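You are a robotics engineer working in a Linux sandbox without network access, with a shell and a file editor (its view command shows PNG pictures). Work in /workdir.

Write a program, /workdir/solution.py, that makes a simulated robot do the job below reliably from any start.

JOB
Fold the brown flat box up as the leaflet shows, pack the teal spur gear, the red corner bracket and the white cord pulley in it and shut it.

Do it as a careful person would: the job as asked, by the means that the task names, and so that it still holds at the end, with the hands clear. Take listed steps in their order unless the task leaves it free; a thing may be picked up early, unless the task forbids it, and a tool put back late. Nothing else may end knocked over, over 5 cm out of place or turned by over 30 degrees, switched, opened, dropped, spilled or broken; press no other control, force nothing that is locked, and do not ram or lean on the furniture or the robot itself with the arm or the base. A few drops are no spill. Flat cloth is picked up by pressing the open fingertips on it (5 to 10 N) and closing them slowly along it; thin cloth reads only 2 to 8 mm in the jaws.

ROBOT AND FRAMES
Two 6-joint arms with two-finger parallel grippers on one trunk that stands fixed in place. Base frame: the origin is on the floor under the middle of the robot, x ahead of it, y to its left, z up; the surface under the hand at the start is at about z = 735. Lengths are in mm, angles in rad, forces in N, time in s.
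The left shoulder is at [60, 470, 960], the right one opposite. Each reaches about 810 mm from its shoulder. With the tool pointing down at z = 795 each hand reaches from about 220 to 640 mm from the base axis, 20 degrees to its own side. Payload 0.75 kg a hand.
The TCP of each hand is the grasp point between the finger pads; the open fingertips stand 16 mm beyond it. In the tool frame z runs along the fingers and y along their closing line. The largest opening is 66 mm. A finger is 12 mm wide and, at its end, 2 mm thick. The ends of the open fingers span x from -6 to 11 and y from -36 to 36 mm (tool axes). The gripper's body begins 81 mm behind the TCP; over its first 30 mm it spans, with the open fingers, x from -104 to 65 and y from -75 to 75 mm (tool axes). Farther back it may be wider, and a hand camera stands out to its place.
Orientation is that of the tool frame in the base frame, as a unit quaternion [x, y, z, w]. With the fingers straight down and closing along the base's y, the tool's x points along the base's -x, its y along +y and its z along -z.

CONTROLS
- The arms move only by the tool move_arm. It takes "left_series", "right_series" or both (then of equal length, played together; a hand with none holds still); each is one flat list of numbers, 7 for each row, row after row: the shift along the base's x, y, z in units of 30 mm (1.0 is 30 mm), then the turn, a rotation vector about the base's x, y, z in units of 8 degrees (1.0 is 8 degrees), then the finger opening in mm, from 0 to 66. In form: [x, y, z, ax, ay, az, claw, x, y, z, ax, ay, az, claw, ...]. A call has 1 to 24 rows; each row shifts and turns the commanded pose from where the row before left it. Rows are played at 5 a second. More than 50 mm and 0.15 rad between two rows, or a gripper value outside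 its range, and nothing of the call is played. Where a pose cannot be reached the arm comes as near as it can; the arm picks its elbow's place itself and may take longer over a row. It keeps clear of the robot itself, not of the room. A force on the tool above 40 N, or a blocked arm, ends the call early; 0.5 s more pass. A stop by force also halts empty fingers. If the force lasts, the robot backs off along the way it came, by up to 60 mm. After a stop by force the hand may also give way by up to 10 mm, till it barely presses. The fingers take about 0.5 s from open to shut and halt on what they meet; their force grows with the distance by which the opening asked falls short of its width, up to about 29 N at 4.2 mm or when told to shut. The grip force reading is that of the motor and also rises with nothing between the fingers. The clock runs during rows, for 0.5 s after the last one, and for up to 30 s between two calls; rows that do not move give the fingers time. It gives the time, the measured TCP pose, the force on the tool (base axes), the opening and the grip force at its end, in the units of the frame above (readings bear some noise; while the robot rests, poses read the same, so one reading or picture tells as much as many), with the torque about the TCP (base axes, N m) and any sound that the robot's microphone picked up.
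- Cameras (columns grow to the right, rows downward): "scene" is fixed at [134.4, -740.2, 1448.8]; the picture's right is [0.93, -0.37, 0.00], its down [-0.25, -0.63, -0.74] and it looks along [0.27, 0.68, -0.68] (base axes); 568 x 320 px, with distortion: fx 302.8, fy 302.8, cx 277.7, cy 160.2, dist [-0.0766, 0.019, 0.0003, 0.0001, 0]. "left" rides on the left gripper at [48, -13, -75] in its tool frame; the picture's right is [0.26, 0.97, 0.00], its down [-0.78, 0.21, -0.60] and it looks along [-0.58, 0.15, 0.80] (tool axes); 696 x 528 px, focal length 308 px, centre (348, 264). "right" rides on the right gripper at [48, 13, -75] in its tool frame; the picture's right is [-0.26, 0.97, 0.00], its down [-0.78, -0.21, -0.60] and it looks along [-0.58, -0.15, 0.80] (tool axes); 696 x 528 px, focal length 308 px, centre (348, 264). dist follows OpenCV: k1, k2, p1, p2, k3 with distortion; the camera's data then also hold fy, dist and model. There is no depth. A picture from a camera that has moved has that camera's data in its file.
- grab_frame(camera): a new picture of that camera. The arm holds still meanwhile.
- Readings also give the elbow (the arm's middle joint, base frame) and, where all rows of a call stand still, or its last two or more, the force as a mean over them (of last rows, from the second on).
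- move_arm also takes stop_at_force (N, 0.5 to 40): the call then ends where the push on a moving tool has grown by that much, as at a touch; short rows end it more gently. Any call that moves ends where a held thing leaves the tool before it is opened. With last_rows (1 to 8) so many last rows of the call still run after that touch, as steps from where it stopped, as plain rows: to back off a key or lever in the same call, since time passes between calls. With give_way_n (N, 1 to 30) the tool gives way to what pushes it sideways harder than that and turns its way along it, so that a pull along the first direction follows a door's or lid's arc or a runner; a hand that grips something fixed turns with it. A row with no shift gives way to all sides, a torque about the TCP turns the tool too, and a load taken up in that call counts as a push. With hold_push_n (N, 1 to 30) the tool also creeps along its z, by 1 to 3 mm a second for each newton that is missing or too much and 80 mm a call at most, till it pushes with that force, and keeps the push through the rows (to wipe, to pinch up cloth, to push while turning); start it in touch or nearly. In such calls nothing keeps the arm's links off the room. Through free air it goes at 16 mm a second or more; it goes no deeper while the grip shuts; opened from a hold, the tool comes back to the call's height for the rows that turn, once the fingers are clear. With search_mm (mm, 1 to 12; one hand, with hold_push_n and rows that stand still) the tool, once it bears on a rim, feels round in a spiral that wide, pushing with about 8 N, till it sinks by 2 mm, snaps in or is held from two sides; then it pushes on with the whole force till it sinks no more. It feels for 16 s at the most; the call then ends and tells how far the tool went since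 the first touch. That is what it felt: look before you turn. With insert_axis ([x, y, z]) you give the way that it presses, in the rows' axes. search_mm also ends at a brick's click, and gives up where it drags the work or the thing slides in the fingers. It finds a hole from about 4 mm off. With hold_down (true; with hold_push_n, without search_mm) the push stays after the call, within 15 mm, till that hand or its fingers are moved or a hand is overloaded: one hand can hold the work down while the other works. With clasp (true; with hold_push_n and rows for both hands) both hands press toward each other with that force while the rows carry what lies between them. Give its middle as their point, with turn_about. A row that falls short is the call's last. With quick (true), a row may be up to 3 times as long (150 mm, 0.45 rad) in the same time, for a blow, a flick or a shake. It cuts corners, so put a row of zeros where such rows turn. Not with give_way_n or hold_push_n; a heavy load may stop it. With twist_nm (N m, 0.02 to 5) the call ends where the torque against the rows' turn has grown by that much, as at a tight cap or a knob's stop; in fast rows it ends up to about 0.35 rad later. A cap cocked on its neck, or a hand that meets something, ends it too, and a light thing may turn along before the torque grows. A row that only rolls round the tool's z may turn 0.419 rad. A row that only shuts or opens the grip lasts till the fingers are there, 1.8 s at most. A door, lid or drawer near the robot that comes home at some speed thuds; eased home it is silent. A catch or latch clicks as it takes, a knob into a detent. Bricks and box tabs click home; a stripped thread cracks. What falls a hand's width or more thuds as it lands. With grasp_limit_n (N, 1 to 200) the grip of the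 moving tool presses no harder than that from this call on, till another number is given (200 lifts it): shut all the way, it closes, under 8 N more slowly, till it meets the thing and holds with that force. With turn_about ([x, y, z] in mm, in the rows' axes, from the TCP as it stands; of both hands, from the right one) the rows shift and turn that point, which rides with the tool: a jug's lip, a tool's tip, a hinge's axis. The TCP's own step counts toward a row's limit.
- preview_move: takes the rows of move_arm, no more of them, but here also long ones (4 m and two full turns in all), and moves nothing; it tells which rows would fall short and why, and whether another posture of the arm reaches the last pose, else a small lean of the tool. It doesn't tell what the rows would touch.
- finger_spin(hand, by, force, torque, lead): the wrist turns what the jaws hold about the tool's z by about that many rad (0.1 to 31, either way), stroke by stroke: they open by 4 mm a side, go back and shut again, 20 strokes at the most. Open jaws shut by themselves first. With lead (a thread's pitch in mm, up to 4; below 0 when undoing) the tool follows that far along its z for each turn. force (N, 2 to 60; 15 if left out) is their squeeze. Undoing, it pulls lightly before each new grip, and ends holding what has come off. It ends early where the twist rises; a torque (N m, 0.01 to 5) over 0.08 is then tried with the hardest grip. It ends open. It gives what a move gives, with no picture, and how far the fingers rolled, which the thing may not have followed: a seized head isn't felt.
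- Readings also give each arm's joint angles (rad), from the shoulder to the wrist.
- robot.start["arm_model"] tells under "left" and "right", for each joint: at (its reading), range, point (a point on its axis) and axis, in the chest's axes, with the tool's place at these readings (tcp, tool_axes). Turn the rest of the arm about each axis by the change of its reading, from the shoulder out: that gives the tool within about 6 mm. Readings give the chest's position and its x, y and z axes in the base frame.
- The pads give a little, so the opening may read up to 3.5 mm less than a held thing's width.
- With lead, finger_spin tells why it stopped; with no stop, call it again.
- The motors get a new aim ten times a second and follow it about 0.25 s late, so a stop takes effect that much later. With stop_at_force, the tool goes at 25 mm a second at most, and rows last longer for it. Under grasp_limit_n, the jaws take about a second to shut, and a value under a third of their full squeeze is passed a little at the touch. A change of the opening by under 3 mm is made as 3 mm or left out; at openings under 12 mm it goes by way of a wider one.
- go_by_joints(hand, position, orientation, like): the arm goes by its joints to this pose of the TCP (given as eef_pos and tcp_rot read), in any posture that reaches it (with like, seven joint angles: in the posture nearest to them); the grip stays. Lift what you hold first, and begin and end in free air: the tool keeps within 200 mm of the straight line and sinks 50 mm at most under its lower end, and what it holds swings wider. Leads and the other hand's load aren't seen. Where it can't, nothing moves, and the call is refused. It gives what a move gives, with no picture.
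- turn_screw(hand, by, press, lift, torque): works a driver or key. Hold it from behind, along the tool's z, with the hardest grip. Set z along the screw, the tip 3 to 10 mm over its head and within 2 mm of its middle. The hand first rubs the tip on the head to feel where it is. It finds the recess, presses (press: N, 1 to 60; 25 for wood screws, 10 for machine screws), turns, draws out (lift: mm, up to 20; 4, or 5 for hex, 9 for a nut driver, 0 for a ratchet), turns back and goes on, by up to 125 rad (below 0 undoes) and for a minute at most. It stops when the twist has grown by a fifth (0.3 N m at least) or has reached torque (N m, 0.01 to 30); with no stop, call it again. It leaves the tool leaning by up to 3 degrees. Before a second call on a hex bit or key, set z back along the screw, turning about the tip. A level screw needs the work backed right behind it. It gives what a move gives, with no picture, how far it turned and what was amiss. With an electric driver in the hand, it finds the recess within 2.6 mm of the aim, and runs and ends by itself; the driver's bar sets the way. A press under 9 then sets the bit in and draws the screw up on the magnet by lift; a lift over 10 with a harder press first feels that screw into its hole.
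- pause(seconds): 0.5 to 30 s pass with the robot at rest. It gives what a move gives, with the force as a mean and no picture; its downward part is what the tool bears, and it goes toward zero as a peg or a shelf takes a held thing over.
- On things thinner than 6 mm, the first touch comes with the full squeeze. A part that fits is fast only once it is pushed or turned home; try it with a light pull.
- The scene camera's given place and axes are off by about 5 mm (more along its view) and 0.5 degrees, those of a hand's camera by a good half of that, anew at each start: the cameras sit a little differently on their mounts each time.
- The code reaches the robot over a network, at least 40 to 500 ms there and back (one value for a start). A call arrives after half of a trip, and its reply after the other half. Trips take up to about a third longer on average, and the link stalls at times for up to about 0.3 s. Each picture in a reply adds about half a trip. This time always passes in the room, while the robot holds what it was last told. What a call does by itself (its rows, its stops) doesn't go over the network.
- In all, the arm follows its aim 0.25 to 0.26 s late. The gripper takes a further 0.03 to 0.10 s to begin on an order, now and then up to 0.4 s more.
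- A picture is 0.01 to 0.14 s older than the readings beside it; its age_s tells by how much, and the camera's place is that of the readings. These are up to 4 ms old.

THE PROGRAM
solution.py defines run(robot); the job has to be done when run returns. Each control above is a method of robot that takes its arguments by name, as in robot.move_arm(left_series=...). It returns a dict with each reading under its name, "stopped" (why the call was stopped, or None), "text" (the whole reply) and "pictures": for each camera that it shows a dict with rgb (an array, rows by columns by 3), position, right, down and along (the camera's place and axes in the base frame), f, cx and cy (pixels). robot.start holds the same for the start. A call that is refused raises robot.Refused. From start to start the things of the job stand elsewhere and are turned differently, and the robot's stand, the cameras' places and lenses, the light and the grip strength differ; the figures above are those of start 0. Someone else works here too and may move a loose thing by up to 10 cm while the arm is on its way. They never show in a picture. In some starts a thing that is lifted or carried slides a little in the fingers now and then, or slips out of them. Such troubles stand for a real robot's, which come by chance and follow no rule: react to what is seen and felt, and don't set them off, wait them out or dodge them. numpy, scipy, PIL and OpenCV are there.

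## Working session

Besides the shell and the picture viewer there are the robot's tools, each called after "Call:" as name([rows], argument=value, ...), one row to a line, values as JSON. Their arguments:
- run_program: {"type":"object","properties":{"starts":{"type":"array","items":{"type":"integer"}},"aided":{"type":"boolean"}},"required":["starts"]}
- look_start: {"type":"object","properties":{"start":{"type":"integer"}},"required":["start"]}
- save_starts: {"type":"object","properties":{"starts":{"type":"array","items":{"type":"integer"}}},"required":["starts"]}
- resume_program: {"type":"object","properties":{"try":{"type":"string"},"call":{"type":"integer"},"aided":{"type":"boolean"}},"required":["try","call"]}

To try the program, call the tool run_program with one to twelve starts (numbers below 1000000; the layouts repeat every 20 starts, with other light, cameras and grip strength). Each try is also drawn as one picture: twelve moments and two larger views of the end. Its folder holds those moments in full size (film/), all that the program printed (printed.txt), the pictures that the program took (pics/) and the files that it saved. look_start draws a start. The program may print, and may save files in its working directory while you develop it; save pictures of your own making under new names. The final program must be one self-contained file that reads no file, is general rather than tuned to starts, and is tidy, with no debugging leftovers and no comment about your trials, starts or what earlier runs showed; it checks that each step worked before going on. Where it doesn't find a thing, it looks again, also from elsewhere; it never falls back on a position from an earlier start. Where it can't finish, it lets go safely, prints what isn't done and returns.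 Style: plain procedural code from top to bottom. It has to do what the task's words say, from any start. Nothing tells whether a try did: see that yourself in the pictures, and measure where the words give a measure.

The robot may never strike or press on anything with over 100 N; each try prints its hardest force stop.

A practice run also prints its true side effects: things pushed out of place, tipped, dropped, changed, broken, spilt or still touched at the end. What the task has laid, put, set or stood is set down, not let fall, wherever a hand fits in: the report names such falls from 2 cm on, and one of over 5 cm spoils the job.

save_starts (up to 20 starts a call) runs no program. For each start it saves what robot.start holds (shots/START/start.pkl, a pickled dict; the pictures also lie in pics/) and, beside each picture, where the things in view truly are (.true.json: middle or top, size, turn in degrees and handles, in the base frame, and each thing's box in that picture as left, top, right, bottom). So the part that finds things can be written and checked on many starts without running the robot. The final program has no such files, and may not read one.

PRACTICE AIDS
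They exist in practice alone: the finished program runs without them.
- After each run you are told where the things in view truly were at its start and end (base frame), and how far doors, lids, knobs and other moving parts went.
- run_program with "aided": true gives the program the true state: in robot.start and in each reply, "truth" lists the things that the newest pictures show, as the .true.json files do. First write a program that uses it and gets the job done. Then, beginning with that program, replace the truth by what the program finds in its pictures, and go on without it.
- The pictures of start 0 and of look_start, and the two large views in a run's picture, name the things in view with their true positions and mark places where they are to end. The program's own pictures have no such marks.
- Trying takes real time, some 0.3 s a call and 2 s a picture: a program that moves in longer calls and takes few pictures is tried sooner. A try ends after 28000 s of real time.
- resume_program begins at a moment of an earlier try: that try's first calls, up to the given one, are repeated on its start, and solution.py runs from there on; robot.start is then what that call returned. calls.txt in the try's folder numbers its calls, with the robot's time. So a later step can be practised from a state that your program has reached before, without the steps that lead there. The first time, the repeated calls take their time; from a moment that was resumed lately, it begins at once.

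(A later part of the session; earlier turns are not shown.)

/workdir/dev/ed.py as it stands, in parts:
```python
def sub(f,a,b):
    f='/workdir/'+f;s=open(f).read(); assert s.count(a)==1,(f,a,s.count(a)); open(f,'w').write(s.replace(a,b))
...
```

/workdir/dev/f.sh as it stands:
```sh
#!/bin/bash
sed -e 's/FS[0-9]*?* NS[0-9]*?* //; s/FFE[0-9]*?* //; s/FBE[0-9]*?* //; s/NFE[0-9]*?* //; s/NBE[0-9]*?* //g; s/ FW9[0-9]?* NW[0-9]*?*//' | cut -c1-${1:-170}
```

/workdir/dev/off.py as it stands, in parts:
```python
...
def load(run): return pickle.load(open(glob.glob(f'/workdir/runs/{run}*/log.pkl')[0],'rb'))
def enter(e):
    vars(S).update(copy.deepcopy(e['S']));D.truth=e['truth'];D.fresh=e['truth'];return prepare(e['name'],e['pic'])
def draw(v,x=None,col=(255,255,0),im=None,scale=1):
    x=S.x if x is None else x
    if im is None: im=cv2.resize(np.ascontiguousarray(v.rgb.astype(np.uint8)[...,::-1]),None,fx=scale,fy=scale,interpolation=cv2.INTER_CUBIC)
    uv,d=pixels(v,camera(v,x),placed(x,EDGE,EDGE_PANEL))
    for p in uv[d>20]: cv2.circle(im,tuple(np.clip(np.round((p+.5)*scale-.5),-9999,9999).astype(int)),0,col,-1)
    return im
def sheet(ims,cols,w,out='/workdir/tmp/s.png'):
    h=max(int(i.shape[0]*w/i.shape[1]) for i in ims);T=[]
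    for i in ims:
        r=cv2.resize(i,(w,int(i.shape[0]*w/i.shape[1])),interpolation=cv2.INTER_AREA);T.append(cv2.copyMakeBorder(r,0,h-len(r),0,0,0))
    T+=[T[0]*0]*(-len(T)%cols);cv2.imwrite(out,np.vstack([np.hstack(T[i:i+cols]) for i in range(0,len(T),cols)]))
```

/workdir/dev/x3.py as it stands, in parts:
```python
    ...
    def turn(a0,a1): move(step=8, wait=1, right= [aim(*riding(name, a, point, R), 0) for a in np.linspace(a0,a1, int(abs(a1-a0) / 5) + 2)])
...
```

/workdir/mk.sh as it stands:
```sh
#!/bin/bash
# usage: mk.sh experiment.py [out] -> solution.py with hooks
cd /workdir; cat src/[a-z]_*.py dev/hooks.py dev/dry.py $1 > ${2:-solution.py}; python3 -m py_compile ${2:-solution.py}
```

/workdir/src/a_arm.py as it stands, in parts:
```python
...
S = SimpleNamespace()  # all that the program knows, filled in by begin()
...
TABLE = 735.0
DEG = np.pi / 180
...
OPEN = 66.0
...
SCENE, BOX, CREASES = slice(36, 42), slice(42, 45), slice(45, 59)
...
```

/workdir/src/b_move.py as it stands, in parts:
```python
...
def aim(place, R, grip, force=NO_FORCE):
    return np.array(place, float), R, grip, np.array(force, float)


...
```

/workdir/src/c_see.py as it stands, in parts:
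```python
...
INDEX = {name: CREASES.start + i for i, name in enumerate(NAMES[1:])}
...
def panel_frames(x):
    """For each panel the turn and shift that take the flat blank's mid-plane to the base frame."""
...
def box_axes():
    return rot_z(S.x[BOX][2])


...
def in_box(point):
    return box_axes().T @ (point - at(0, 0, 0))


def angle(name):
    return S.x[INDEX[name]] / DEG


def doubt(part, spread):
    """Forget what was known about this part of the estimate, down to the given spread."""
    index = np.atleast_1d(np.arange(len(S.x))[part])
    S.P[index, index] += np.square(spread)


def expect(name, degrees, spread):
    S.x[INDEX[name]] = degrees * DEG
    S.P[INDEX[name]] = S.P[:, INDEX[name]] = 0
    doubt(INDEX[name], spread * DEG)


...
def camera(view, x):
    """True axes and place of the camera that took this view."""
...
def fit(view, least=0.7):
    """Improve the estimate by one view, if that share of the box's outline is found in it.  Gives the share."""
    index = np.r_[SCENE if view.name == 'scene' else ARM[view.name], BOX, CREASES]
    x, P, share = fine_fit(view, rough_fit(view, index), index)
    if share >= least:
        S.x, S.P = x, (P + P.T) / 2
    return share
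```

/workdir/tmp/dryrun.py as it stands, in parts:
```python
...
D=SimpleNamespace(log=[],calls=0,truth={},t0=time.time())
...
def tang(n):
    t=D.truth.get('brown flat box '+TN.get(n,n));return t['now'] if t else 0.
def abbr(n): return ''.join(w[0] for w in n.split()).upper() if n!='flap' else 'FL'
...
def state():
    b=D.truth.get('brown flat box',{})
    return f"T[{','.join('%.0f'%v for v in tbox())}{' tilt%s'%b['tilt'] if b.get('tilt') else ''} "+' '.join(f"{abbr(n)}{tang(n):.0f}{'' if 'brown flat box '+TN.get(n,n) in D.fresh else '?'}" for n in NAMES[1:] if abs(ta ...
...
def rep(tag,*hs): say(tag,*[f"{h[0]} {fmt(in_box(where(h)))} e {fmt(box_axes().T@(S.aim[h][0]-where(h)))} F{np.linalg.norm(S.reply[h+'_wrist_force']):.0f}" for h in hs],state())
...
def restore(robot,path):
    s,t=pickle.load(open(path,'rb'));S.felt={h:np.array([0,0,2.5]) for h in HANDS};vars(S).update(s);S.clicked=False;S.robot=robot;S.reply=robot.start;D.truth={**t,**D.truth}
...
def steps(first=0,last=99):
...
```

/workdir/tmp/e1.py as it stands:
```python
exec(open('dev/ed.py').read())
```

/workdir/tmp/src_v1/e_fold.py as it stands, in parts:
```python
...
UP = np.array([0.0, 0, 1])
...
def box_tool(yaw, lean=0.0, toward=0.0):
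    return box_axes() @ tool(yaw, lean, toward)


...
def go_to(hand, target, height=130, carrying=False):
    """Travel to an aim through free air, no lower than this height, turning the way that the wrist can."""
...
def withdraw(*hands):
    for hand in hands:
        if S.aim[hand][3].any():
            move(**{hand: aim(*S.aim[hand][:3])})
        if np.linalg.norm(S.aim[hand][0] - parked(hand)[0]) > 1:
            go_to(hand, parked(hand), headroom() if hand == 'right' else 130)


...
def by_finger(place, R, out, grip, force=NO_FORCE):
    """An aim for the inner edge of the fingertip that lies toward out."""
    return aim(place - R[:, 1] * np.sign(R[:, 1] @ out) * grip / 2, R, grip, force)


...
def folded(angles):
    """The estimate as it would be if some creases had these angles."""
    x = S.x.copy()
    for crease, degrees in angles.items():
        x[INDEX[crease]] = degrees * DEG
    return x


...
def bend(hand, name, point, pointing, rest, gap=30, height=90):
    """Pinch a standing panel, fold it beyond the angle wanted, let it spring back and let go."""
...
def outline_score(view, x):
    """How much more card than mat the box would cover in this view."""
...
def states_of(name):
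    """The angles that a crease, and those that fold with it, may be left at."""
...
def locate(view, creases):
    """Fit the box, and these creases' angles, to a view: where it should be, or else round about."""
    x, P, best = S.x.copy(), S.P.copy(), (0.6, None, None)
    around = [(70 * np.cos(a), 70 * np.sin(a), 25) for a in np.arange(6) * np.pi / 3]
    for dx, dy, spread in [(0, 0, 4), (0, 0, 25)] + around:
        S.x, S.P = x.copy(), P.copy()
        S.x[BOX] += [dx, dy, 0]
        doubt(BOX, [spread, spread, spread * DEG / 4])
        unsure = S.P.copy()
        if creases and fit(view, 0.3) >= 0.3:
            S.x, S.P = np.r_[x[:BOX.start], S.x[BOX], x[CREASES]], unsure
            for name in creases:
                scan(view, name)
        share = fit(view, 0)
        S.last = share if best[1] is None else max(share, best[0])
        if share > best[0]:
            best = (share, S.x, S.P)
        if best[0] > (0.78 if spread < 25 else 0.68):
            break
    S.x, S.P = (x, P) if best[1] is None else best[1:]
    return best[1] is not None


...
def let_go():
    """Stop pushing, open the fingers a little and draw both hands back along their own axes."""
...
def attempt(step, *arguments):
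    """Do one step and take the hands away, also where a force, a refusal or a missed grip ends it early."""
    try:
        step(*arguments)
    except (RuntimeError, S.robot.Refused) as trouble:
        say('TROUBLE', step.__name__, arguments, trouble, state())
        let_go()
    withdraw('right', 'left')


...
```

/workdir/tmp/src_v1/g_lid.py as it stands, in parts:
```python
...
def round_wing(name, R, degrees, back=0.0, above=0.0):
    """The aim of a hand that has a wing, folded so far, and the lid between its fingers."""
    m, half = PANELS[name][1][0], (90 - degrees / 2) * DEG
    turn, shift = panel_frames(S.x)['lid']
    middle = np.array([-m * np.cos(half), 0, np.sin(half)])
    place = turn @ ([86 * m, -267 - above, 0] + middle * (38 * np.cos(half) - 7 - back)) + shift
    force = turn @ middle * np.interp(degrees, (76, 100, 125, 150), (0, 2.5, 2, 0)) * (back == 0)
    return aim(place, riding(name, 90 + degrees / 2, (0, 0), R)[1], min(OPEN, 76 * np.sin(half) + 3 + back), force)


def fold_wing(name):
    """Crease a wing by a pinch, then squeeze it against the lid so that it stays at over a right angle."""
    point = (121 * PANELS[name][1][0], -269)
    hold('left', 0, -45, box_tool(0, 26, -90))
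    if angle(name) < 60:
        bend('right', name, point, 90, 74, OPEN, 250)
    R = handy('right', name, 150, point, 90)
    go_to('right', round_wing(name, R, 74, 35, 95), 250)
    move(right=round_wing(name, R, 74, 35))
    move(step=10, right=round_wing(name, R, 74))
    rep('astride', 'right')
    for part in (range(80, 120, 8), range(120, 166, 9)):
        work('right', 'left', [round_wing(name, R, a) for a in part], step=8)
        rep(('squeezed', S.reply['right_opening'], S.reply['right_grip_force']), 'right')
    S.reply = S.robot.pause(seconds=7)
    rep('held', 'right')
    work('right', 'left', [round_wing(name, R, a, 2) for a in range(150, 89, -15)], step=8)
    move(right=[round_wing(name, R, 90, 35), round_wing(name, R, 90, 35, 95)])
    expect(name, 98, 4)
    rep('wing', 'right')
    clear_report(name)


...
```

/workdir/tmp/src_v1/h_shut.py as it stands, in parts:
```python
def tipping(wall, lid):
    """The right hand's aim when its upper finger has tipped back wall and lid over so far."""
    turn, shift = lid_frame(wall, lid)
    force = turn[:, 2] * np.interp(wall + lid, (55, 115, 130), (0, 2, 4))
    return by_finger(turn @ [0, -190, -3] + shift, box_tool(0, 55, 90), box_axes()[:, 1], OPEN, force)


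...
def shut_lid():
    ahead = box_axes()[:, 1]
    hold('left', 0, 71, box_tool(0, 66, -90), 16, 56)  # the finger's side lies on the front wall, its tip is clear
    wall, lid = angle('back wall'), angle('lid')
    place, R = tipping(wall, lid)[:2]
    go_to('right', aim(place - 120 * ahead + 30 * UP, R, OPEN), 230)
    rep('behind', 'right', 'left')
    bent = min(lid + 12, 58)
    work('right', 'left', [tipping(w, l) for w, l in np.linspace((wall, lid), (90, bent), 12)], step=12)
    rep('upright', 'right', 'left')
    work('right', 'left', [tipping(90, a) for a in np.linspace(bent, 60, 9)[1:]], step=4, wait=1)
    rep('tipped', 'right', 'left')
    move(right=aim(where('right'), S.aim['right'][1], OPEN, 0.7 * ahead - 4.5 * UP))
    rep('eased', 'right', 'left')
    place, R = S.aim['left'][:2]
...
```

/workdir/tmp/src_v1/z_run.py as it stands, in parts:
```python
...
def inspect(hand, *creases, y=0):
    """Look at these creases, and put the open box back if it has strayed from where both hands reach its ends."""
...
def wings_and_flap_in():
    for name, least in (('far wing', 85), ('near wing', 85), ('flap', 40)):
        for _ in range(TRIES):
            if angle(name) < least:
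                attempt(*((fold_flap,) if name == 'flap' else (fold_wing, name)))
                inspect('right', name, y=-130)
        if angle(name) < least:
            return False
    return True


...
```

```bash
cd /workdir && cat dev/ed.py && python3 - <<'EOF'
exec(open('dev/ed.py').read())
sub('src/e_fold.py', """        doubt(BOX, [spread, spread, spread * DEG / 4])
        unsure = S.P.copy()
""", """        doubt(BOX, [spread, spread, spread * DEG / 4])
        doubt([INDEX[crease] for name in creases for crease in states_of(name)[0]], 3 * DEG)
        unsure = S.P.copy()
""")
EOF
cat > dev/t7.py <<'EOF'
exec(open('dev/off.py').read())
import multiprocessing as mp
say=lambda *a:None
CRE=('back wall','flap','far wing','near wing')
def one(job):
    d,i,seed=job
    e=pickle.load(open(d+'/log.pkl','rb'))[i]
    v=enter(e)
    r=np.random.default_rng(seed)
    if seed:
        for n,s in (('back wall',7),('lid',7),('flap',10)): S.x[INDEX[n]]+=r.normal()*s*DEG
        for n in ('far wing','near wing'):
            if angle(n)>60: S.x[INDEX[n]]=r.choice([74,98,0])*DEG
    before=' '.join(f"{abbr(n)}{angle(n):.0f}" for n in ('back wall','lid','flap','far wing','near wing'))
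    ok=locate(v,CRE)
    return d[-8:],i,seed,ok,round(S.last,2),before,'->',' '.join(f"{abbr(n)}{angle(n):.0f}/{tang(n):.0f}" for n in ('back wall','lid','flap','far wing','near wing'))
jobs=[]
for d in sorted(glob.glob('runs/064_start*')):
    L=pickle.load(open(d+'/log.pkl','rb'))
    c6=pickle.load(open(d+'/cp_s6.pkl','rb'))
    import re as _re
    t=open(d+'/dbg.txt').read()
    a=int(_re.search(r'checkpoint s6 call (\d+)',t)[1]);b=int(_re.search(r'checkpoint s7 call (\d+)',t)[1])
    idx=[i for i,e in enumerate(L) if a<e['call']<=b][:3]
    jobs+=[(d,i,s) for i in idx for s in ((0,i+1) if len(sys.argv)<2 else (i+int(sys.argv[1]),))]
with mp.Pool(os.cpu_count()) as p:
    for r in p.imap(one,jobs): print(*r)
EOF
nproc; time python3 dev/t7.py
```

```text
def sub(f,a,b):
    f='/workdir/'+f;s=open(f).read(); assert s.count(a)==1,(f,a,s.count(a)); open(f,'w').write(s.replace(a,b))
def between(f,a,b,new):
    f='/workdir/'+f;s=open(f).read();i=s.index(a);j=s.index(b,i) if b else len(s);open(f,'w').write(s[:i]+new+s[j:])
2
start104 62 0 True 0.9 BW37 L17 FL0 FW98 NW-0 -> BW36/39 L17/16 FL-1/-2 FW94/97 NW-0/0
start104 62 63 True 0.8 BW42 L34 FL-16 FW98 NW-0 -> BW24/39 L35/16 FL-16/-2 FW91/97 NW-0/0
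start104 63 0 True 0.89 BW37 L17 FL0 FW93 NW98 -> BW36/39 L18/16 FL-6/-7 FW94/97 NW98/98
start104 63 64 True 0.81 BW33 L16 FL-14 FW74 NW74 -> BW24/39 L36/16 FL-25/-7 FW75/97 NW74/98
start104 64 0 True 0.86 BW37 L17 FL57 FW93 NW98 -> BW32/37 L21/16 FL56/56 FW94/97 NW98/98
start104 64 65 True 0.84 BW29 L18 FL69 FW98 NW98 -> BW35/37 L18/16 FL62/56 FW98/97 NW98/98
start106 59 0 True 0.92 BW35 L16 FL0 FW98 NW-0 -> BW35/38 L17/15 FL-5/-6 FW95/97 NW-0/0
start106 59 60 True 0.91 BW28 L13 FL8 FW0 NW-0 -> BW37/38 L14/15 FL-3/-6 FW95/97 NW-0/0
start106 60 0 True 0.92 BW35 L16 FL0 FW93 NW98 -> BW35/38 L16/14 FL-3/-4 FW95/97 NW98/97
start106 60 61 True 0.92 BW31 L8 FL11 FW0 NW0 -> BW36/38 L15/14 FL-2/-4 FW95/97 NW0/97
start106 61 0 True 0.88 BW36 L15 FL57 FW93 NW98 -> BW33/36 L16/14 FL24/56 FW96/97 NW98/97
start106 61 62 True 0.83 BW28 L5 FL52 FW74 NW74 -> BW15/36 L40/14 FL49/56 FW74/97 NW74/97
start110 45 0 True 0.77 BW37 L17 FL0 FW98 NW-0 -> BW38/39 L16/15 FL-6/-6 FW94/97 NW-0/0
start110 45 46 True 0.78 BW34 L25 FL-3 FW74 NW-0 -> BW35/39 L19/15 FL-6/-6 FW89/97 NW-0/0
start110 46 0 True 0.86 BW37 L17 FL0 FW93 NW98 -> BW37/39 L17/15 FL-2/-3 FW93/97 NW98/97
start110 46 47 True 0.73 BW32 L17 FL-19 FW74 NW74 -> BW22/39 L37/15 FL-21/-3 FW75/97 NW74/97
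start110 47 0 True 0.79 BW37 L16 FL57 FW93 NW98 -> BW33/38 L19/15 FL60/56 FW95/97 NW98/97
start110 47 48 True 0.79 BW35 L26 FL59 FW74 NW0 -> BW32/38 L21/15 FL53/56 FW91/97 NW0/97
start112 51 0 True 0.88 BW38 L16 FL0 FW98 NW-0 -> BW38/39 L17/16 FL-2/-3 FW93/96 NW2/0
start112 51 52 True 0.88 BW32 L17 FL-1 FW0 NW-0 -> BW37/39 L17/16 FL-2/-3 FW92/96 NW2/0
start112 52 0 True 0.87 BW38 L15 FL0 FW93 NW98 -> BW38/39 L16/16 FL-2/-4 FW93/96 NW98/94
start112 52 53 True 0.88 BW39 L10 FL9 FW98 NW0 -> BW40/39 L14/16 FL-1/-4 FW94/96 NW80/94
start112 53 0 True 0.87 BW38 L15 FL57 FW93 NW98 -> BW35/37 L18/15 FL49/56 FW91/96 NW93/94
start112 53 54 True 0.86 BW32 L14 FL69 FW0 NW98 -> BW33/37 L20/15 FL60/56 FW92/96 NW89/94
start113 55 0 True 0.91 BW35 L16 FL0 FW98 NW-0 -> BW35/37 L16/14 FL-2/-3 FW94/98 NW-0/0
start113 55 56 True 0.91 BW29 L18 FL18 FW98 NW-0 -> BW35/37 L14/14 FL2/-3 FW93/98 NW-0/0
start113 56 0 True 0.92 BW35 L16 FL0 FW93 NW98 -> BW34/37 L17/14 FL-2/-4 FW94/98 NW98/96
start113 56 57 True 0.88 BW37 L19 FL16 FW0 NW98 -> BW37/37 L13/14 FL2/-4 FW90/98 NW98/96
start113 57 0 True 0.9 BW35 L16 FL57 FW93 NW98 -> BW32/35 L17/14 FL25/57 FW92/98 NW98/96
start113 57 58 True 0.9 BW31 L16 FL36 FW98 NW74 -> BW30/35 L21/14 FL37/57 FW93/98 NW74/96
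start121 45 0 True 0.94 BW37 L17 FL0 FW98 NW-0 -> BW35/38 L19/16 FL2/1 FW93/96 NW-0/0
start121 45 46 True 0.94 BW33 L26 FL-3 FW74 NW-0 -> BW35/38 L19/16 FL2/1 FW92/96 NW-0/0
start121 46 0 True 0.94 BW36 L18 FL0 FW96 NW98 -> BW37/39 L18/16 FL-4/-5 FW93/96 NW98/96
start121 46 47 True 0.79 BW32 L18 FL-19 FW74 NW74 -> BW22/39 L38/16 FL-20/-5 FW78/96 NW74/96
start121 47 0 True 0.93 BW36 L18 FL57 FW94 NW98 -> BW34/38 L19/16 FL55/56 FW93/96 NW98/96
start121 47 48 True 0.86 BW34 L27 FL59 FW74 NW0 -> BW30/38 L25/16 FL52/56 FW77/96 NW0/96
start123 60 0 True 0.89 BW35 L17 FL0 FW98 NW-0 -> BW37/37 L14/15 FL-1/-3 FW94/96 NW-0/0
start123 60 61 True 0.89 BW31 L10 FL11 FW0 NW-0 -> BW36/37 L15/15 FL-1/-3 FW93/96 NW-0/0
start123 61 0 True 0.92 BW35 L17 FL0 FW92 NW98 -> BW34/37 L17/15 FL-3/-4 FW93/96 NW98/94
start123 61 62 True 0.91 BW28 L6 FL-5 FW74 NW74 -> BW35/37 L16/15 FL-2/-4 FW91/96 NW74/94
start123 62 0 True 0.85 BW35 L16 FL57 FW92 NW98 -> BW29/35 L22/15 FL54/56 FW93/96 NW98/94
start123 62 63 True 0.88 BW40 L33 FL40 FW98 NW98 -> BW28/35 L22/15 FL46/56 FW92/96 NW98/94
start128 59 0 True 0.87 BW35 L17 FL0 FW98 NW-0 -> BW35/38 L17/14 FL-2/-2 FW94/97 NW-0/0
start128 59 60 True 0.85 BW28 L14 FL8 FW0 NW-0 -> BW37/38 L14/14 FL0/-2 FW94/97 NW-0/0
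start128 60 0 True 0.87 BW36 L16 FL0 FW94 NW98 -> BW39/38 L11/14 FL-3/-6 FW95/97 NW98/97
start128 60 61 True 0.81 BW32 L9 FL11 FW0 NW0 -> BW46/38 L3/14 FL-5/-6 FW-0/97 NW0/97
start128 61 0 True 0.86 BW36 L16 FL57 FW94 NW98 -> BW34/37 L16/15 FL22/56 FW92/97 NW98/97
start128 61 62 True 0.82 BW29 L6 FL52 FW74 NW74 -> BW18/37 L37/15 FL42/56 FW73/97 NW74/97
start135 55 0 True 0.9 BW38 L17 FL0 FW98 NW-0 -> BW37/40 L18/16 FL-5/-5 FW95/98 NW-0/0
start135 55 56 True 0.89 BW32 L20 FL18 FW98 NW-0 -> BW39/40 L15/16 FL1/-5 FW94/98 NW-0/0
start135 56 0 True 0.89 BW38 L17 FL0 FW91 NW98 -> BW37/40 L18/16 FL-4/-5 FW95/98 NW98/98
start135 56 57 True 0.83 BW40 L20 FL16 FW0 NW98 -> BW49/40 L1/16 FL8/-5 FW96/98 NW98/98
start135 57 0 True 0.89 BW38 L17 FL57 FW91 NW98 -> BW36/40 L20/16 FL57/55 FW95/98 NW98/98
start135 57 58 True 0.9 BW34 L17 FL36 FW98 NW74 -> BW32/40 L25/16 FL40/55 FW93/98 NW74/98
start137 62 0 True 0.84 BW39 L9 FL0 FW98 NW-0 -> BW37/39 L11/9 FL2/1 FW89/92 NW2/0
start137 62 63 True 0.81 BW44 L26 FL-17 FW98 NW-0 -> BW44/39 L5/9 FL-13/1 FW105/92 NW-0/0
start137 63 0 True 0.82 BW38 L10 FL0 FW91 NW98 -> BW39/40 L10/9 FL-5/-6 FW88/92 NW88/92
start137 63 64 True 0.79 BW35 L8 FL-14 FW74 NW74 -> BW45/40 L3/9 FL-13/-6 FW77/92 NW80/92
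start137 64 0 True 0.82 BW38 L10 FL57 FW91 NW88 -> BW35/39 L13/9 FL48/55 FW87/92 NW90/92
start137 64 65 True 0.78 BW31 L11 FL69 FW98 NW98 -> BW4/39 L51/9 FL19/55 FW101/92 NW97/92
start138 63 0 True 0.86 BW37 L17 FL0 FW98 NW-0 -> BW37/40 L18/15 FL-4/-5 FW96/98 NW-0/0
start138 63 64 True 0.8 BW34 L16 FL-14 FW74 NW-0 -> BW26/40 L33/15 FL-15/-5 FW91/98 NW-0/0
start138 64 0 True 0.91 BW38 L16 FL0 FW94 NW98 -> BW37/40 L18/15 FL-9/-10 FW95/98 NW98/98
start138 64 65 True 0.85 BW30 L18 FL12 FW98 NW98 -> BW49/40 L-0/15 FL5/-10 FW97/98 NW98/98
start138 65 0 True 0.95 BW38 L16 FL57 FW94 NW98 -> BW35/39 L19/15 FL59/55 FW95/98 NW98/98
start138 65 66 True 0.89 BW41 L13 FL52 FW0 NW98 -> BW38/39 L14/15 FL17/55 FW97/98 NW98/98
_start37 62 0 True 0.91 BW38 L16 FL0 FW98 NW-0 -> BW27/28 L11/10 FL-11/-10 FW70/73 NW1/0
_start37 62 63 True 0.91 BW43 L32 FL-17 FW98 NW-0 -> BW27/28 L11/10 FL-11/-10 FW70/73 NW1/0
_start37 63 0 True 0.9 BW38 L16 FL0 FW98 NW-0 -> BW28/29 L11/10 FL-10/-10 FW70/73 NW1/0
_start37 63 64 True 0.9 BW34 L15 FL-14 FW74 NW-0 -> BW27/29 L11/10 FL-11/-10 FW70/73 NW1/0
_start37 64 0 True 0.9 BW38 L16 FL0 FW98 NW-0 -> BW28/29 L11/10 FL-10/-10 FW70/73 NW1/0
_start37 64 65 True 0.85 BW30 L17 FL12 FW98 NW-0 -> BW28/29 L9/10 FL-2/-10 FW69/73 NW9/0
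real	0m53.110s
user	1m40.086s
sys	0m2.386s
```

```bash
cd /workdir && for d in runs/06[0-4]_start* runs/05[0-8]_start*; do [ -f $d/dbg.txt ] && grep -h "^('squeezed'" $d/dbg.txt | grep -oE "^\('squeezed', [0-9.]+, [0-9.]+" | awk '{printf "%s%s ", $2,$3}' | sed "s|^|$(basename $d) |; s|$|\n|"; done | grep . | head -50; cat > /tmp/v.py <<'EOF'
exec(open('dev/off.py').read())
L=pickle.load(open('runs/064_start110/log.pkl','rb'))
ims=[]
for i in (44,45,46,47):
    v=enter(L[i]);ims.append(draw(v));print(in_box(camera(v,S.x)[1]))
sheet(ims,2,696)
EOF
python3 /tmp/v.py; sed -n '/^def view_of/,/^$/p' src/*.py
```

```text
064_start104 45.9,0.8 11.1,3.1 45.9,0.9 11.4,2.8 
064_start106 45.8,0.9 11.7,2.1 46.0,1.5 12.0,3.0 
064_start110 45.2,1.0 12.2,2.4 46.1,1.4 12.2,2.3 
064_start112 45.9,1.3 11.4,2.1 45.9,1.6 13.2,2.5 
064_start113 45.9,1.1 11.2,2.4 45.9,1.3 11.9,2.9 
064_start121 46.0,1.0 12.9,2.9 46.4,0.8 12.9,2.6 
064_start123 45.6,0.4 12.4,2.1 46.0,1.3 12.0,3.1 
064_start128 45.6,1.2 11.8,2.5 46.2,1.1 12.4,1.9 
064_start135 45.8,0.8 11.8,3.0 45.8,1.1 11.2,2.4 
064_start137 45.8,0.4 13.8,2.5 45.8,1.5 13.4,2.1 
064_start138 45.4,0.7 11.2,2.9 45.9,1.3 11.7,2.2 
064_start37 45.4,0.1 12.6,0.1 
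051_start1 45.6,1.2 11.4,3.0 46.3,1.3 13.8,3.8 
051_start10 46.0,0.5 12.0,2.9 45.4,0.5 12.7,2.9 
051_start13 46.4,1.1 12.9,3.0 46.2,0.6 13.5,2.3 
051_start3 45.6,1.0 11.8,3.1 46.1,0.9 12.1,2.7 
051_start5 45.8,1.1 12.6,1.9 45.8,0.4 11.5,3.2 
051_start6 45.6,1.1 11.6,2.3 45.9,1.4 11.6,2.0 
051_start7 46.2,0.6 11.3,2.7 45.8,0.4 12.4,3.0 
051_start9 45.6,0.9 12.5,2.3 46.3,1.0 13.2,2.6 
052_start0 45.4,0.9 11.2,2.8 45.8,1.2 11.4,1.9 
052_start11 45.8,1.1 13.2,3.3 45.8,1.4 11.8,2.5 
052_start12 45.8,1.0 11.6,2.6 45.6,1.1 13.2,2.3 
052_start14 46.3,1.0 11.7,2.8 46.3,1.3 11.4,3.5 
052_start15 45.5,0.9 13.0,2.1 46.0,0.5 12.8,2.5 
052_start16 45.9,0.9 12.4,2.9 45.6,1.0 13.0,3.1 
052_start18 46.1,0.7 11.5,2.0 45.4,1.3 12.2,2.8 
052_start19 45.2,1.6 12.5,2.8 46.0,1.6 13.3,2.0 
052_start2 45.6,1.3 12.1,2.2 46.4,1.2 10.5,2.7 
052_start4 46.2,1.3 11.8,3.0 45.3,1.3 11.2,2.3 
052_start7 46.2,0.8 11.8,2.8 46.2,1.5 12.4,3.2 
[ -11.9086278  -296.18265115  378.97822537]
[ -12.09694462 -297.48955111  377.2885686 ]
[ -11.06456698 -296.49411659  377.78428849]
[ -11.45874186 -298.91339241  381.44662819]
def view_of(hand, target, R, distance):
    """An aim from which this hand's camera sees the target, shifted toward the shoulder till it is in reach."""
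    tip = target - R @ (SIGHT * distance + LENS - TIP)
    tip[2] = max(tip[2], TABLE + 125)
    tip[0] = np.clip(tip[0], 230, 480)
    for _ in range(40):
        if reachable(hand, tip, R):
            break
        tip[:2] += 10 * unit(np.array([250, -250 * MIRROR[hand]]) - tip[:2])
    return aim(tip, R, OPEN)
```

View /workdir/tmp/s.png

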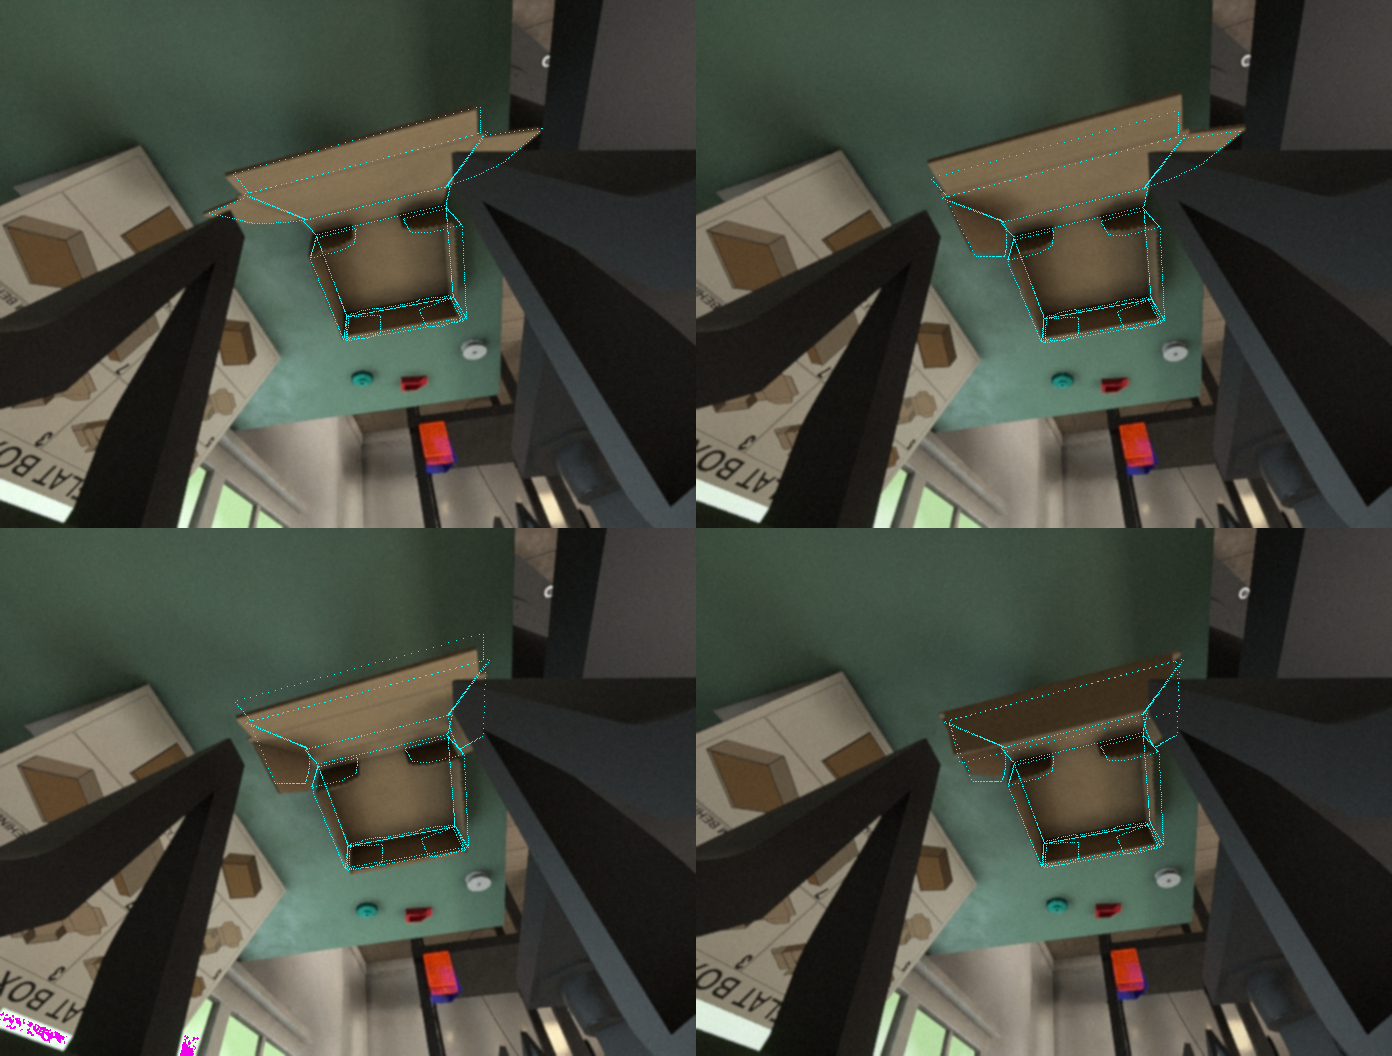

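```bash
cd /workdir && python3 - <<'EOF'
exec(open('dev/ed.py').read())
sub('src/e_fold.py', """        doubt([INDEX[crease] for name in creases for crease in states_of(name)[0]], 3 * DEG)
""", "")
EOF
cat > dev/t7b.py <<'EOF'
exec(open('dev/off.py').read())
import re as _re
for d in sorted(glob.glob('runs/064_start*')+glob.glob('runs/052_start*')):
    t=open(d+'/dbg.txt').read()
    if 'RESULT 7 True' not in t: continue
    L=pickle.load(open(d+'/log.pkl','rb'))
    a=int(_re.search(r'checkpoint s6 call (\d+)',t)[1]);b=int(_re.search(r'checkpoint s7 call (\d+)',t)[1])
    idx=[i for i,e in enumerate(L) if a<e['call']<=b]
    out=[]
    for i,name in zip(idx,('far wing','near wing','flap')):
        L[i]['S'].setdefault('cast',{})
        v=enter(L[i]);doubt(BOX,[4,4,DEG]);x=S.x.copy();fit(v,0.3);S.x=np.r_[x[:BOX.start],S.x[BOX],x[CREASES]]
        sc,best=max(((outline_score(v,folded(a)),a) for a in states_of(name)),key=lambda s:s[0])
        out.append(f"{abbr(name)} {best[name]} +{sc-outline_score(v,S.x):.0f}")
    print(d[5:],*out)
EOF
python3 dev/t7b.py
```

```text
052_start0 FW 96 +56 NW 108 +7 FL 16 +243
052_start11 FW 96 +42 NW 20 +176 FL 12 +143
052_start12 FW 96 +90 NW 80 +43 FL 20 +62
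052_start14 FW 92 +139 NW 88 +44 FL 20 +205
052_start15 FW 96 +32 NW 24 +103 FL 60 +5
052_start16 FW 96 +56 NW -8 +288 FL 56 +4
052_start18 FW 96 +57 NW -20 +120 FL 16 +82
052_start19 FW 92 +101 NW -20 +226 FL 20 +196
052_start2 FW 92 +91 NW -8 +227 FL 16 +93
052_start4 FW 96 +24 NW -20 +87 FL 60 +4
052_start7 FW 96 +38 NW -16 +231 FL 20 +198
064_start104 FW 96 +62 NW -20 +72 FL 16 +239
064_start106 FW 96 +72 NW -20 +165 FL 20 +219
064_start110 FW 92 +94 NW 104 +12 FL 56 +4
064_start112 FW 92 +115 NW 80 +39 FL 16 +264
064_start113 FW 96 +97 NW -4 +248 FL 20 +148
064_start121 FW 96 +61 NW -16 +151 FL 16 +85
064_start123 FW 92 +172 NW -20 +171 FL 20 +262
064_start128 FW 96 +78 NW -20 +135 FL 20 +144
064_start135 FW 96 +59 NW -20 +5 FL 12 +52
064_start137 FW 88 +331 NW 84 +178 FL 24 +302
064_start138 FW 96 +17 NW -12 +111 FL 56 +-3
```

```bash
cd /workdir && python3 - <<'EOF'
exec(open('dev/ed.py').read())
sub('src/g_lid.py', """    place = turn @ ([86 * m, -267 - above, 0] + middle""", """    place = turn @ ([86 * m, -267 - above, -back / 2] + middle""")
sub('src/g_lid.py', """        bend('right', name, point, 90, 74, OPEN, 250)
""", """        bend('right', name, point, 90, 74, OPEN, 250)
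        doubt(INDEX['flap'], 5 * DEG)
""")
sub('src/g_lid.py', """    rep('held', 'right')
""", """    resisted = S.reply['right_grip_force'] > 0.8
    rep(('held', S.reply['right_grip_force']), 'right')
""")
sub('src/g_lid.py', """    expect(name, 98, 4)
""", """    if not resisted:
        raise RuntimeError(f'the {name} was not between the fingers')
    expect(name, 98, 4)
""")
sub('src/e_fold.py', '''    """Do one step and take the hands away, also where a force, a refusal or a missed grip ends it early."""
    try:
        step(*arguments)
    except (RuntimeError, S.robot.Refused) as trouble:
        say('TROUBLE', step.__name__, arguments, trouble, state())
        let_go()
    withdraw('right', 'left')
''', '''    """Do one step and take the hands away.  Gives False if a force, a refusal or a missed grip ended it early."""
    finished = True
    try:
        step(*arguments)
    except (RuntimeError, S.robot.Refused) as trouble:
        say('TROUBLE', step.__name__, arguments, trouble, state())
        finished = False
        let_go()
    withdraw('right', 'left')
    return finished
''')
sub('src/z_run.py', """                attempt(*((fold_flap,) if name == 'flap' else (fold_wing, name)))
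                inspect('right', name, y=-130)
""", """                finished = attempt(fold_flap) if name == 'flap' else attempt(fold_wing, name)
                inspect('right', *([name] if finished else ['back wall', name]), y=-130)
""")
sub('src/h_shut.py', """    force = turn[:, 2] * np.interp(wall + lid, (55, 115, 130), (0, 2, 4))
    return by_finger(turn @ [0, -190, -3] + shift, box_tool(0, 55, 90), box_axes()[:, 1], OPEN, force)
""", """    place, force = turn @ [0, -190, -3] + shift, turn[:, 2] * np.interp(wall + lid, (55, 115, 130), (0, 2, 4))
    grip = np.clip(1.2 * (place[2] - TABLE - 12), 0, OPEN)  # the lower finger stays above the mat
    return by_finger(place, box_tool(0, 55, 90), box_axes()[:, 1], grip, force)
""")
sub('src/h_shut.py', """    place, R = tipping(wall, lid)[:2]
    go_to('right', aim(place - 120 * ahead + 30 * UP, R, OPEN), 230)
""", """    place, R, grip, _ = tipping(wall, lid)
    go_to('right', aim(place - 120 * ahead + 30 * UP, R, grip), 230)
""")
EOF
grep -h "^held" runs/064_start*/dbg.txt | head -2; sed -n '/^def begin/,/^$/p' src/*.py; cat dev/final_run.py
cat > dev/r7.py <<'EOF'
def main(robot):
    restore(robot,'/workdir/runs/064_start37/cp_s6.pkl');steps(7)
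EOF
./mk.sh dev/r7.py
```

```text
held r 56.0,-202.5,138.1 e -0.4,1.9,0.7 F3 T[374,-13,-2 FS89 NS89 FFE90? FBE87 NFE90? NBE86 FW90 WT89 IW90 BW38 L15 FW163 FL-2]
held r -59.5,-198.6,137.2 e 3.9,-2.2,1.4 F8 T[374,-13,-1 FS89 NS89 FFE90? FBE87 NFE90? NBE86 FW90 WT89 IW90 BW39 L14 FW97? NW164 FL-6]
def begin(robot):
    S.robot, S.reply, S.clicked = robot, robot.start, False
    reset_estimate()
    S.point = {h: TIP for h in HANDS}
    S.command = {h: (read_pose(h)[0] + [0, 0, 6], tool(0)) for h in HANDS}
    S.angles = {h: read_angles(h) for h in HANDS}
    S.aim = {h: aim(where(h), read_pose(h)[1], OPEN) for h in HANDS}
    S.felt = {h: np.zeros(3) for h in HANDS}
    S.way = {h: np.zeros(6) for h in HANDS}
    S.lag = {h: LAG.copy() for h in HANDS}
    S.lag_cov = {h: np.diag(LAG_SPREAD ** 2) for h in HANDS}



def carry_out(step):
    """Do a step of the job; if trouble cuts it short, take the hands away and go on from where it got to."""
    for _ in range(2):
        try:
            return step()
        except (LookupError, RuntimeError, S.robot.Refused) as trouble:
            print('Trouble:', trouble)
            with suppress(RuntimeError, S.robot.Refused):
                let_go()
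                withdraw('right', 'left')
    return False


def run(robot):
    begin(robot)
    for done, (_, step) in enumerate(STEPS):
        if not carry_out(step):
            print('Not done:', '; '.join(task for task, _ in STEPS[done:]))
            return
    print('The box is folded, packed and shut.')
```

Call:
resume_program(try="064_start37", call=352, aided=true)

```text
start 37: the program ran to its end; ended at 1248 s after 153 calls; force stops 0; side effects: none; picture: runs/065_start37/film.png
truly, at the start (base frame, mm): brown flat box middle [413.0, -158.0, 736.0], turned 151.0 degrees; teal spur gear middle [469.0, 140.0, 743.0], turned 29.0 degrees; brown flat box inside top [412.0, -160.0, 738.0], turned 151.0 degrees; red corner bracket middle [257.0, 184.0, 743.0], turned 136.0 degrees; white cord pulley middle [305.0, 79.0, 743.0], turned -4.0 degrees; brown flat box right side middle [310.0, -100.0, 736.0], turned to 0.0 degrees (shut 90.0, open 0.0); brown flat box right front ear middle [365.0, -2.0, 736.0], turned to -0.0 degrees (shut 90.0, open 0.0); brown flat box right back ear middle [255.0, -198.0, 736.0], turned to 0.0 degrees (shut 90.0, open 0.0); brown flat box back wall middle [357.0, -257.0, 736.0], turned to -0.0 degrees (shut 90.0, open 0.0); brown flat box front wall middle [468.0, -59.0, 736.0], turned to -0.0 degrees (shut 90.0, open 0.0); brown flat box wall top middle [483.0, -33.0, 736.0], turned to -0.0 degrees (shut 90.0, open 0.0); brown flat box inner wall middle [497.0, -8.0, 736.0], turned to -0.0 degrees (shut 90.0, open 0.0); brown flat box left side middle [516.0, -216.0, 736.0], turned to 0.0 degrees (shut 90.0, open 0.0); brown flat box right lid wing middle [208.0, -301.0, 736.0], turned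 to 0.0 degrees (shut 90.0, open 0.0); brown flat box lid middle [304.0, -351.0, 736.0], turned to 0.0 degrees (shut 90.0, open 0.0); brown flat box left back ear middle [460.0, -314.0, 736.0], turned to 0.0 degrees (shut 90.0, open 0.0)
truly, at the end (base frame, mm): brown flat box right back ear middle [308.0, -91.0, 763.0], turned to 89.5 degrees (shut 90.0, open 0.0); brown flat box wall top middle [373.0, 75.0, 789.0], turned to 90.5 degrees (shut 90.0, open 0.0); brown flat box back wall middle [370.0, -96.0, 763.0], turned to 87.7 degrees (shut 90.0, open 0.0); brown flat box front wall middle [373.0, 79.0, 763.0], turned to 89.5 degrees (shut 90.0, open 0.0); brown flat box inner wall middle [372.0, 72.0, 763.0], turned to 88.7 degrees (shut 90.0, open 0.0); brown flat box lid flap middle [372.0, 67.0, 766.0], turned to 86.9 degrees (shut 90.0, open 0.0); brown flat box lid middle [371.0, -15.0, 789.0], turned to 92.9 degrees (shut 90.0, open 0.0); brown flat box right lid wing middle [286.0, -11.0, 768.0], turned to 94.4 degrees (shut 90.0, open 0.0); brown flat box right side middle [280.0, -7.0, 763.0], turned to 89.4 degrees (shut 90.0, open 0.0); brown flat box left lid wing middle [457.0, -13.0, 768.0], turned to 94.4 degrees (shut 90.0, open 0.0); brown flat box left side middle [463.0, -9.0, 763.0], turned to 89.4 degrees (shut 90.0, open 0.0); box leaflet middle [700.0, -288.0, 868.0], turned -101.0 degrees
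truly, parts that move: brown flat box right side turns from 90 (shut) to 0 (open) degrees: 0 at the start, 0 to 143.3 on the way, 89.4 at the end; brown flat box right front ear turns from 90 (shut) to 0 (open) degrees: -0 at the start, -19.5 to 146.8 on the way, 89.6 at the end; brown flat box right back ear turns from 90 (shut) to 0 (open) degrees: 0 at the start, -19.5 to 146.8 on the way, 89.5 at the end; brown flat box back wall turns from 90 (shut) to 0 (open) degrees: -0 at the start, -1.6 to 90.5 on the way, 87.7 at the end; brown flat box front wall turns from 90 (shut) to 0 (open) degrees: -0 at the start, -0.2 to 90.5 on the way, 89.5 at the end; brown flat box wall top turns from 90 (shut) to 0 (open) degrees: -0 at the start, -0.1 to 90.7 on the way, 90.5 at the end; brown flat box inner wall turns from 90 (shut) to 0 (open) degrees: -0 at the start, -0 to 110.7 on the way, 88.7 at the end; brown flat box left side turns from 90 (shut) to 0 (open) degrees: 0 at the start, 0 to 148.2 on the way, 89.4 at the end
```

```bash
cd /workdir && sed -n '/STEP 7/,/STEP 8/p' runs/065_start37/dbg.txt | dev/f.sh 170; sed -n '/STEP 9/,$p' runs/065_start37/dbg.txt | dev/f.sh 200 | head -8
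cat > dev/r7b.py <<'EOF'
# recovery test: the far wing's squeeze is made to land in front of the lid once, which pushes it back
_round_wing=round_wing
D.spoil=True
def round_wing(name,R,degrees,back=0.0,above=0.0):
    a=_round_wing(name,R,degrees,back,above)
    if D.spoil and back>30: return aim(a[0]+panel_frames(S.x)['lid'][0][:,2]*24,*a[1:])
    return a
_attempt=attempt
def attempt(*a):
    r=_attempt(*a);D.spoil=False;return r
def main(robot):
    restore(robot,'/workdir/runs/064_start37/cp_s6.pkl');steps(7)
EOF
./mk.sh dev/r7b.py
```

```text
#### STEP 7 fold the wings and the flap in t 832.0 real 802
('pinched', 1.8) r 120.0,-203.8,134.6 e 1.0,-0.7,4.2 F5 T[369,-21,-1 FW90 WT91 IW88 BW38 L16]
over r 69.7,-183.7,152.7 e -4.3,2.2,2.7 F13 T[369,-21,-1 FW90 WT91 IW89 BW46 L6 FW125 FL-20]
bent r 97.0,-199.7,190.3 e -1.3,-1.0,0.7 F6 T[369,-22,-1 FW90 WT91 IW89 BW38 L11? FW73 FL-9]
CL far wing
astride r 78.6,-192.8,144.1 e -2.2,-0.2,0.5 F8 T[369,-22,-1 FW90 WT91 IW89 BW43 L15 FW73 FL-8]
('squeezed', 45.4, 0.4) r 69.9,-191.2,145.6 e -4.2,-0.9,-0.3 F12 T[369,-22,-1 FW90 WT91 IW89 BW44 L15 FW114 FL-7]
  ! 17 stopped in row 6 (right hand): the held thing left the tool; the commanded pose is now the measured one stopped in row 6 (right hand): the held thing left the tool
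  take over left 3.5,-8.2,14.9
  take over right 3.3,1.9,7.5
('squeezed', 13.0, 2.3) r 59.0,-202.8,138.5 e -3.4,2.9,1.1 F11 T[368,-20,-2 FW90 WT91 IW89 BW40 L13 FW161 FL-6]
('held', 3.1) r 57.9,-202.1,138.8 e -2.3,2.1,0.8 F9 T[368,-20,-2 FW90 WT91 IW89 BW40 L13 FW161 FL-6]
wing r 95.7,-281.8,193.2 e 1.0,-0.0,4.4 F6 T[367,-20,-2 FW90 WT91 IW89 BW39 L15? FW95? FL-6]
CL far wing
look right True 83 E[367.4,-13.9,-1.6 FW90 WT90 IW90 BW38 L16 FW92 FL-5] T[367,-18,-2 FS89? NS89? FFE90? FBE87 NFE90 FW90 WT91 IW89 BW39 L15 FW95 FL-6]
('pinched', 1.8) r -122.2,-203.7,137.4 e 1.2,-0.8,1.3 F4 T[367,-18,-2 FW90 WT91 IW89 BW38 L15 FW95? FL-6]
over r -65.7,-181.5,154.2 e 0.4,-0.2,1.1 F7 T[367,-19,-2 FW90 WT91 IW89 BW37 L16 FL-19]
bent r -95.4,-197.8,187.6 e -0.3,-3.0,3.2 F6 T[368,-19,-2 FW90 WT91 IW89 BW38 L15? FL-9]
CL near wing
astride r -77.2,-193.1,142.6 e 0.8,0.0,2.0 F7 T[368,-19,-2 FW90 WT91 IW89 BW42 L15 FL-8]
('squeezed', 46.1, 1.1) r -70.3,-189.2,143.7 e 4.7,-3.0,1.5 F11 T[368,-19,-2 FW90 WT91 IW89 BW42 L18 FL-7]
  ! 44 stopped in row 6 (right hand): the held thing left the tool; the commanded pose is now the measured one stopped in row 6 (right hand): the held thing left the tool
  take over left 2.5,-9.9,17.8
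  take over right 2.2,2.6,3.6
('squeezed', 11.2, 3.1) r -60.5,-199.0,136.1 e 4.9,-1.2,3.3 F6 T[368,-19,-1 FW90 WT91 IW89 BW38 L15 FL-4]
('held', 3.1) r -58.7,-198.0,138.0 e 3.1,-2.1,1.4 F5 T[368,-19,-1 FW90 WT91 IW89 BW41 L13 FL-4]
wing r -95.4,-282.1,197.0 e -1.3,0.1,0.4 F5 T[368,-19,-1 FW90 WT91 IW89 BW39 L15? FL-4]
CL near wing
look right True 89 E[367.8,-13.1,-0.7 FW90 WT90 IW90 BW38 L16 FL-6] T[367,-17,-1 FS89? NS89? FFE90? FBE87 NFE90 FW90 WT91 IW89 BW39 L15 FW95 NW95 FL-4]
  lag miss left 4.4,-1.9,3.2 -0.6,-0.7,0.4
('pinched', 1.8) r 2.4,-239.6,183.7 e -2.4,-1.5,1.2 F5 T[368,-18,-1 FW90 WT91 IW89 BW38 L15 FL-5]
over r 2.3,-201.4,179.6 e -2.3,-1.3,-2.0 F8 T[369,-19,-1 FW90 WT91? IW89 BW36 L21 FL96]
bent r -12.6,-201.3,225.5 e 0.2,-0.9,-0.5 F5 T[369,-19,-1 FW90 WT91 IW89 BW39 L15? FL55]
CL flap
look right True 83 E[370.0,-13.5,-0.9 FW90 WT90 IW90 BW38 L16 FL56] T[369,-20,-1 FS89? NS89? FFE90? FBE87 NFE90 FW90 WT91 IW89 BW39 L15 FW95 NW95 FL55]
#### RESULT 7 True E[370.0,-13.5,-0.9 FW90 WT90 IW90 BW38 L16 FL56] T[369,-20,-1 FS89? NS89? FFE90? FBE87 NFE90 FW90 WT91 IW89 BW39 L15 FW95 NW95 FL55]
== checkpoint s7 call 71
#### STEP 8 pack the parts t 1055.7 real 1049
#### STEP 9 shut the lid t 1174.0 real 1147
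look left True 75 E[372.4,-14.6,-0.6 FW90 WT90 IW90 BW38 L16 FL57] T[372,-20,-1 FS89 NS89 FFE90 FBE87? NFE90 FW90 WT91 IW89 BW38? L15 FW95 NW95 FL55]
behind r 0.5,-299.3,77.5 e -0.5,0.0,-1.3 F6 l -3.4,68.9,56.0 e 3.4,2.1,1.8 F24 T[372,-20,-1 FW90 WT91 IW89 BW38? L15 FL55]
upright r 0.4,-85.8,71.1 e -0.4,1.0,2.5 F9 l -3.3,68.8,56.0 e 3.3,2.2,1.8 F21 T[372,-20,-1 FW90 WT91 IW89 BW90 L28 FL55?]
tipped r 2.6,-69.8,50.2 e -2.6,6.3,5.3 F13 l -3.2,68.9,56.0 e 3.2,2.1,1.8 F23 T[372,-20,-1 FW90 WT91 IW89 BW90 L62 FL55]
eased r 1.4,-70.9,45.9 e 1.2,1.1,4.3 F7 l -3.3,68.8,56.0 e 3.3,2.2,1.8 F22 T[372,-20,-1 FW90 WT91 IW89 BW90 L66 FL55]
off r 1.2,-70.9,45.6 e 1.4,1.1,4.6 F6 l -1.0,145.9,70.2 e 1.0,0.1,1.6 F9 T[373,-20,-1 FW90 WT90 IW89 BW90 L67 FL51]
above r 1.2,-71.2,45.2 e 1.4,1.4,5.0 F6 l -1.6,53.6,154.6 e 1.6,1.8,-2.9 F3 T[373,-20,-1 FW90? WT90 IW89 BW90 L67 FL51]
```

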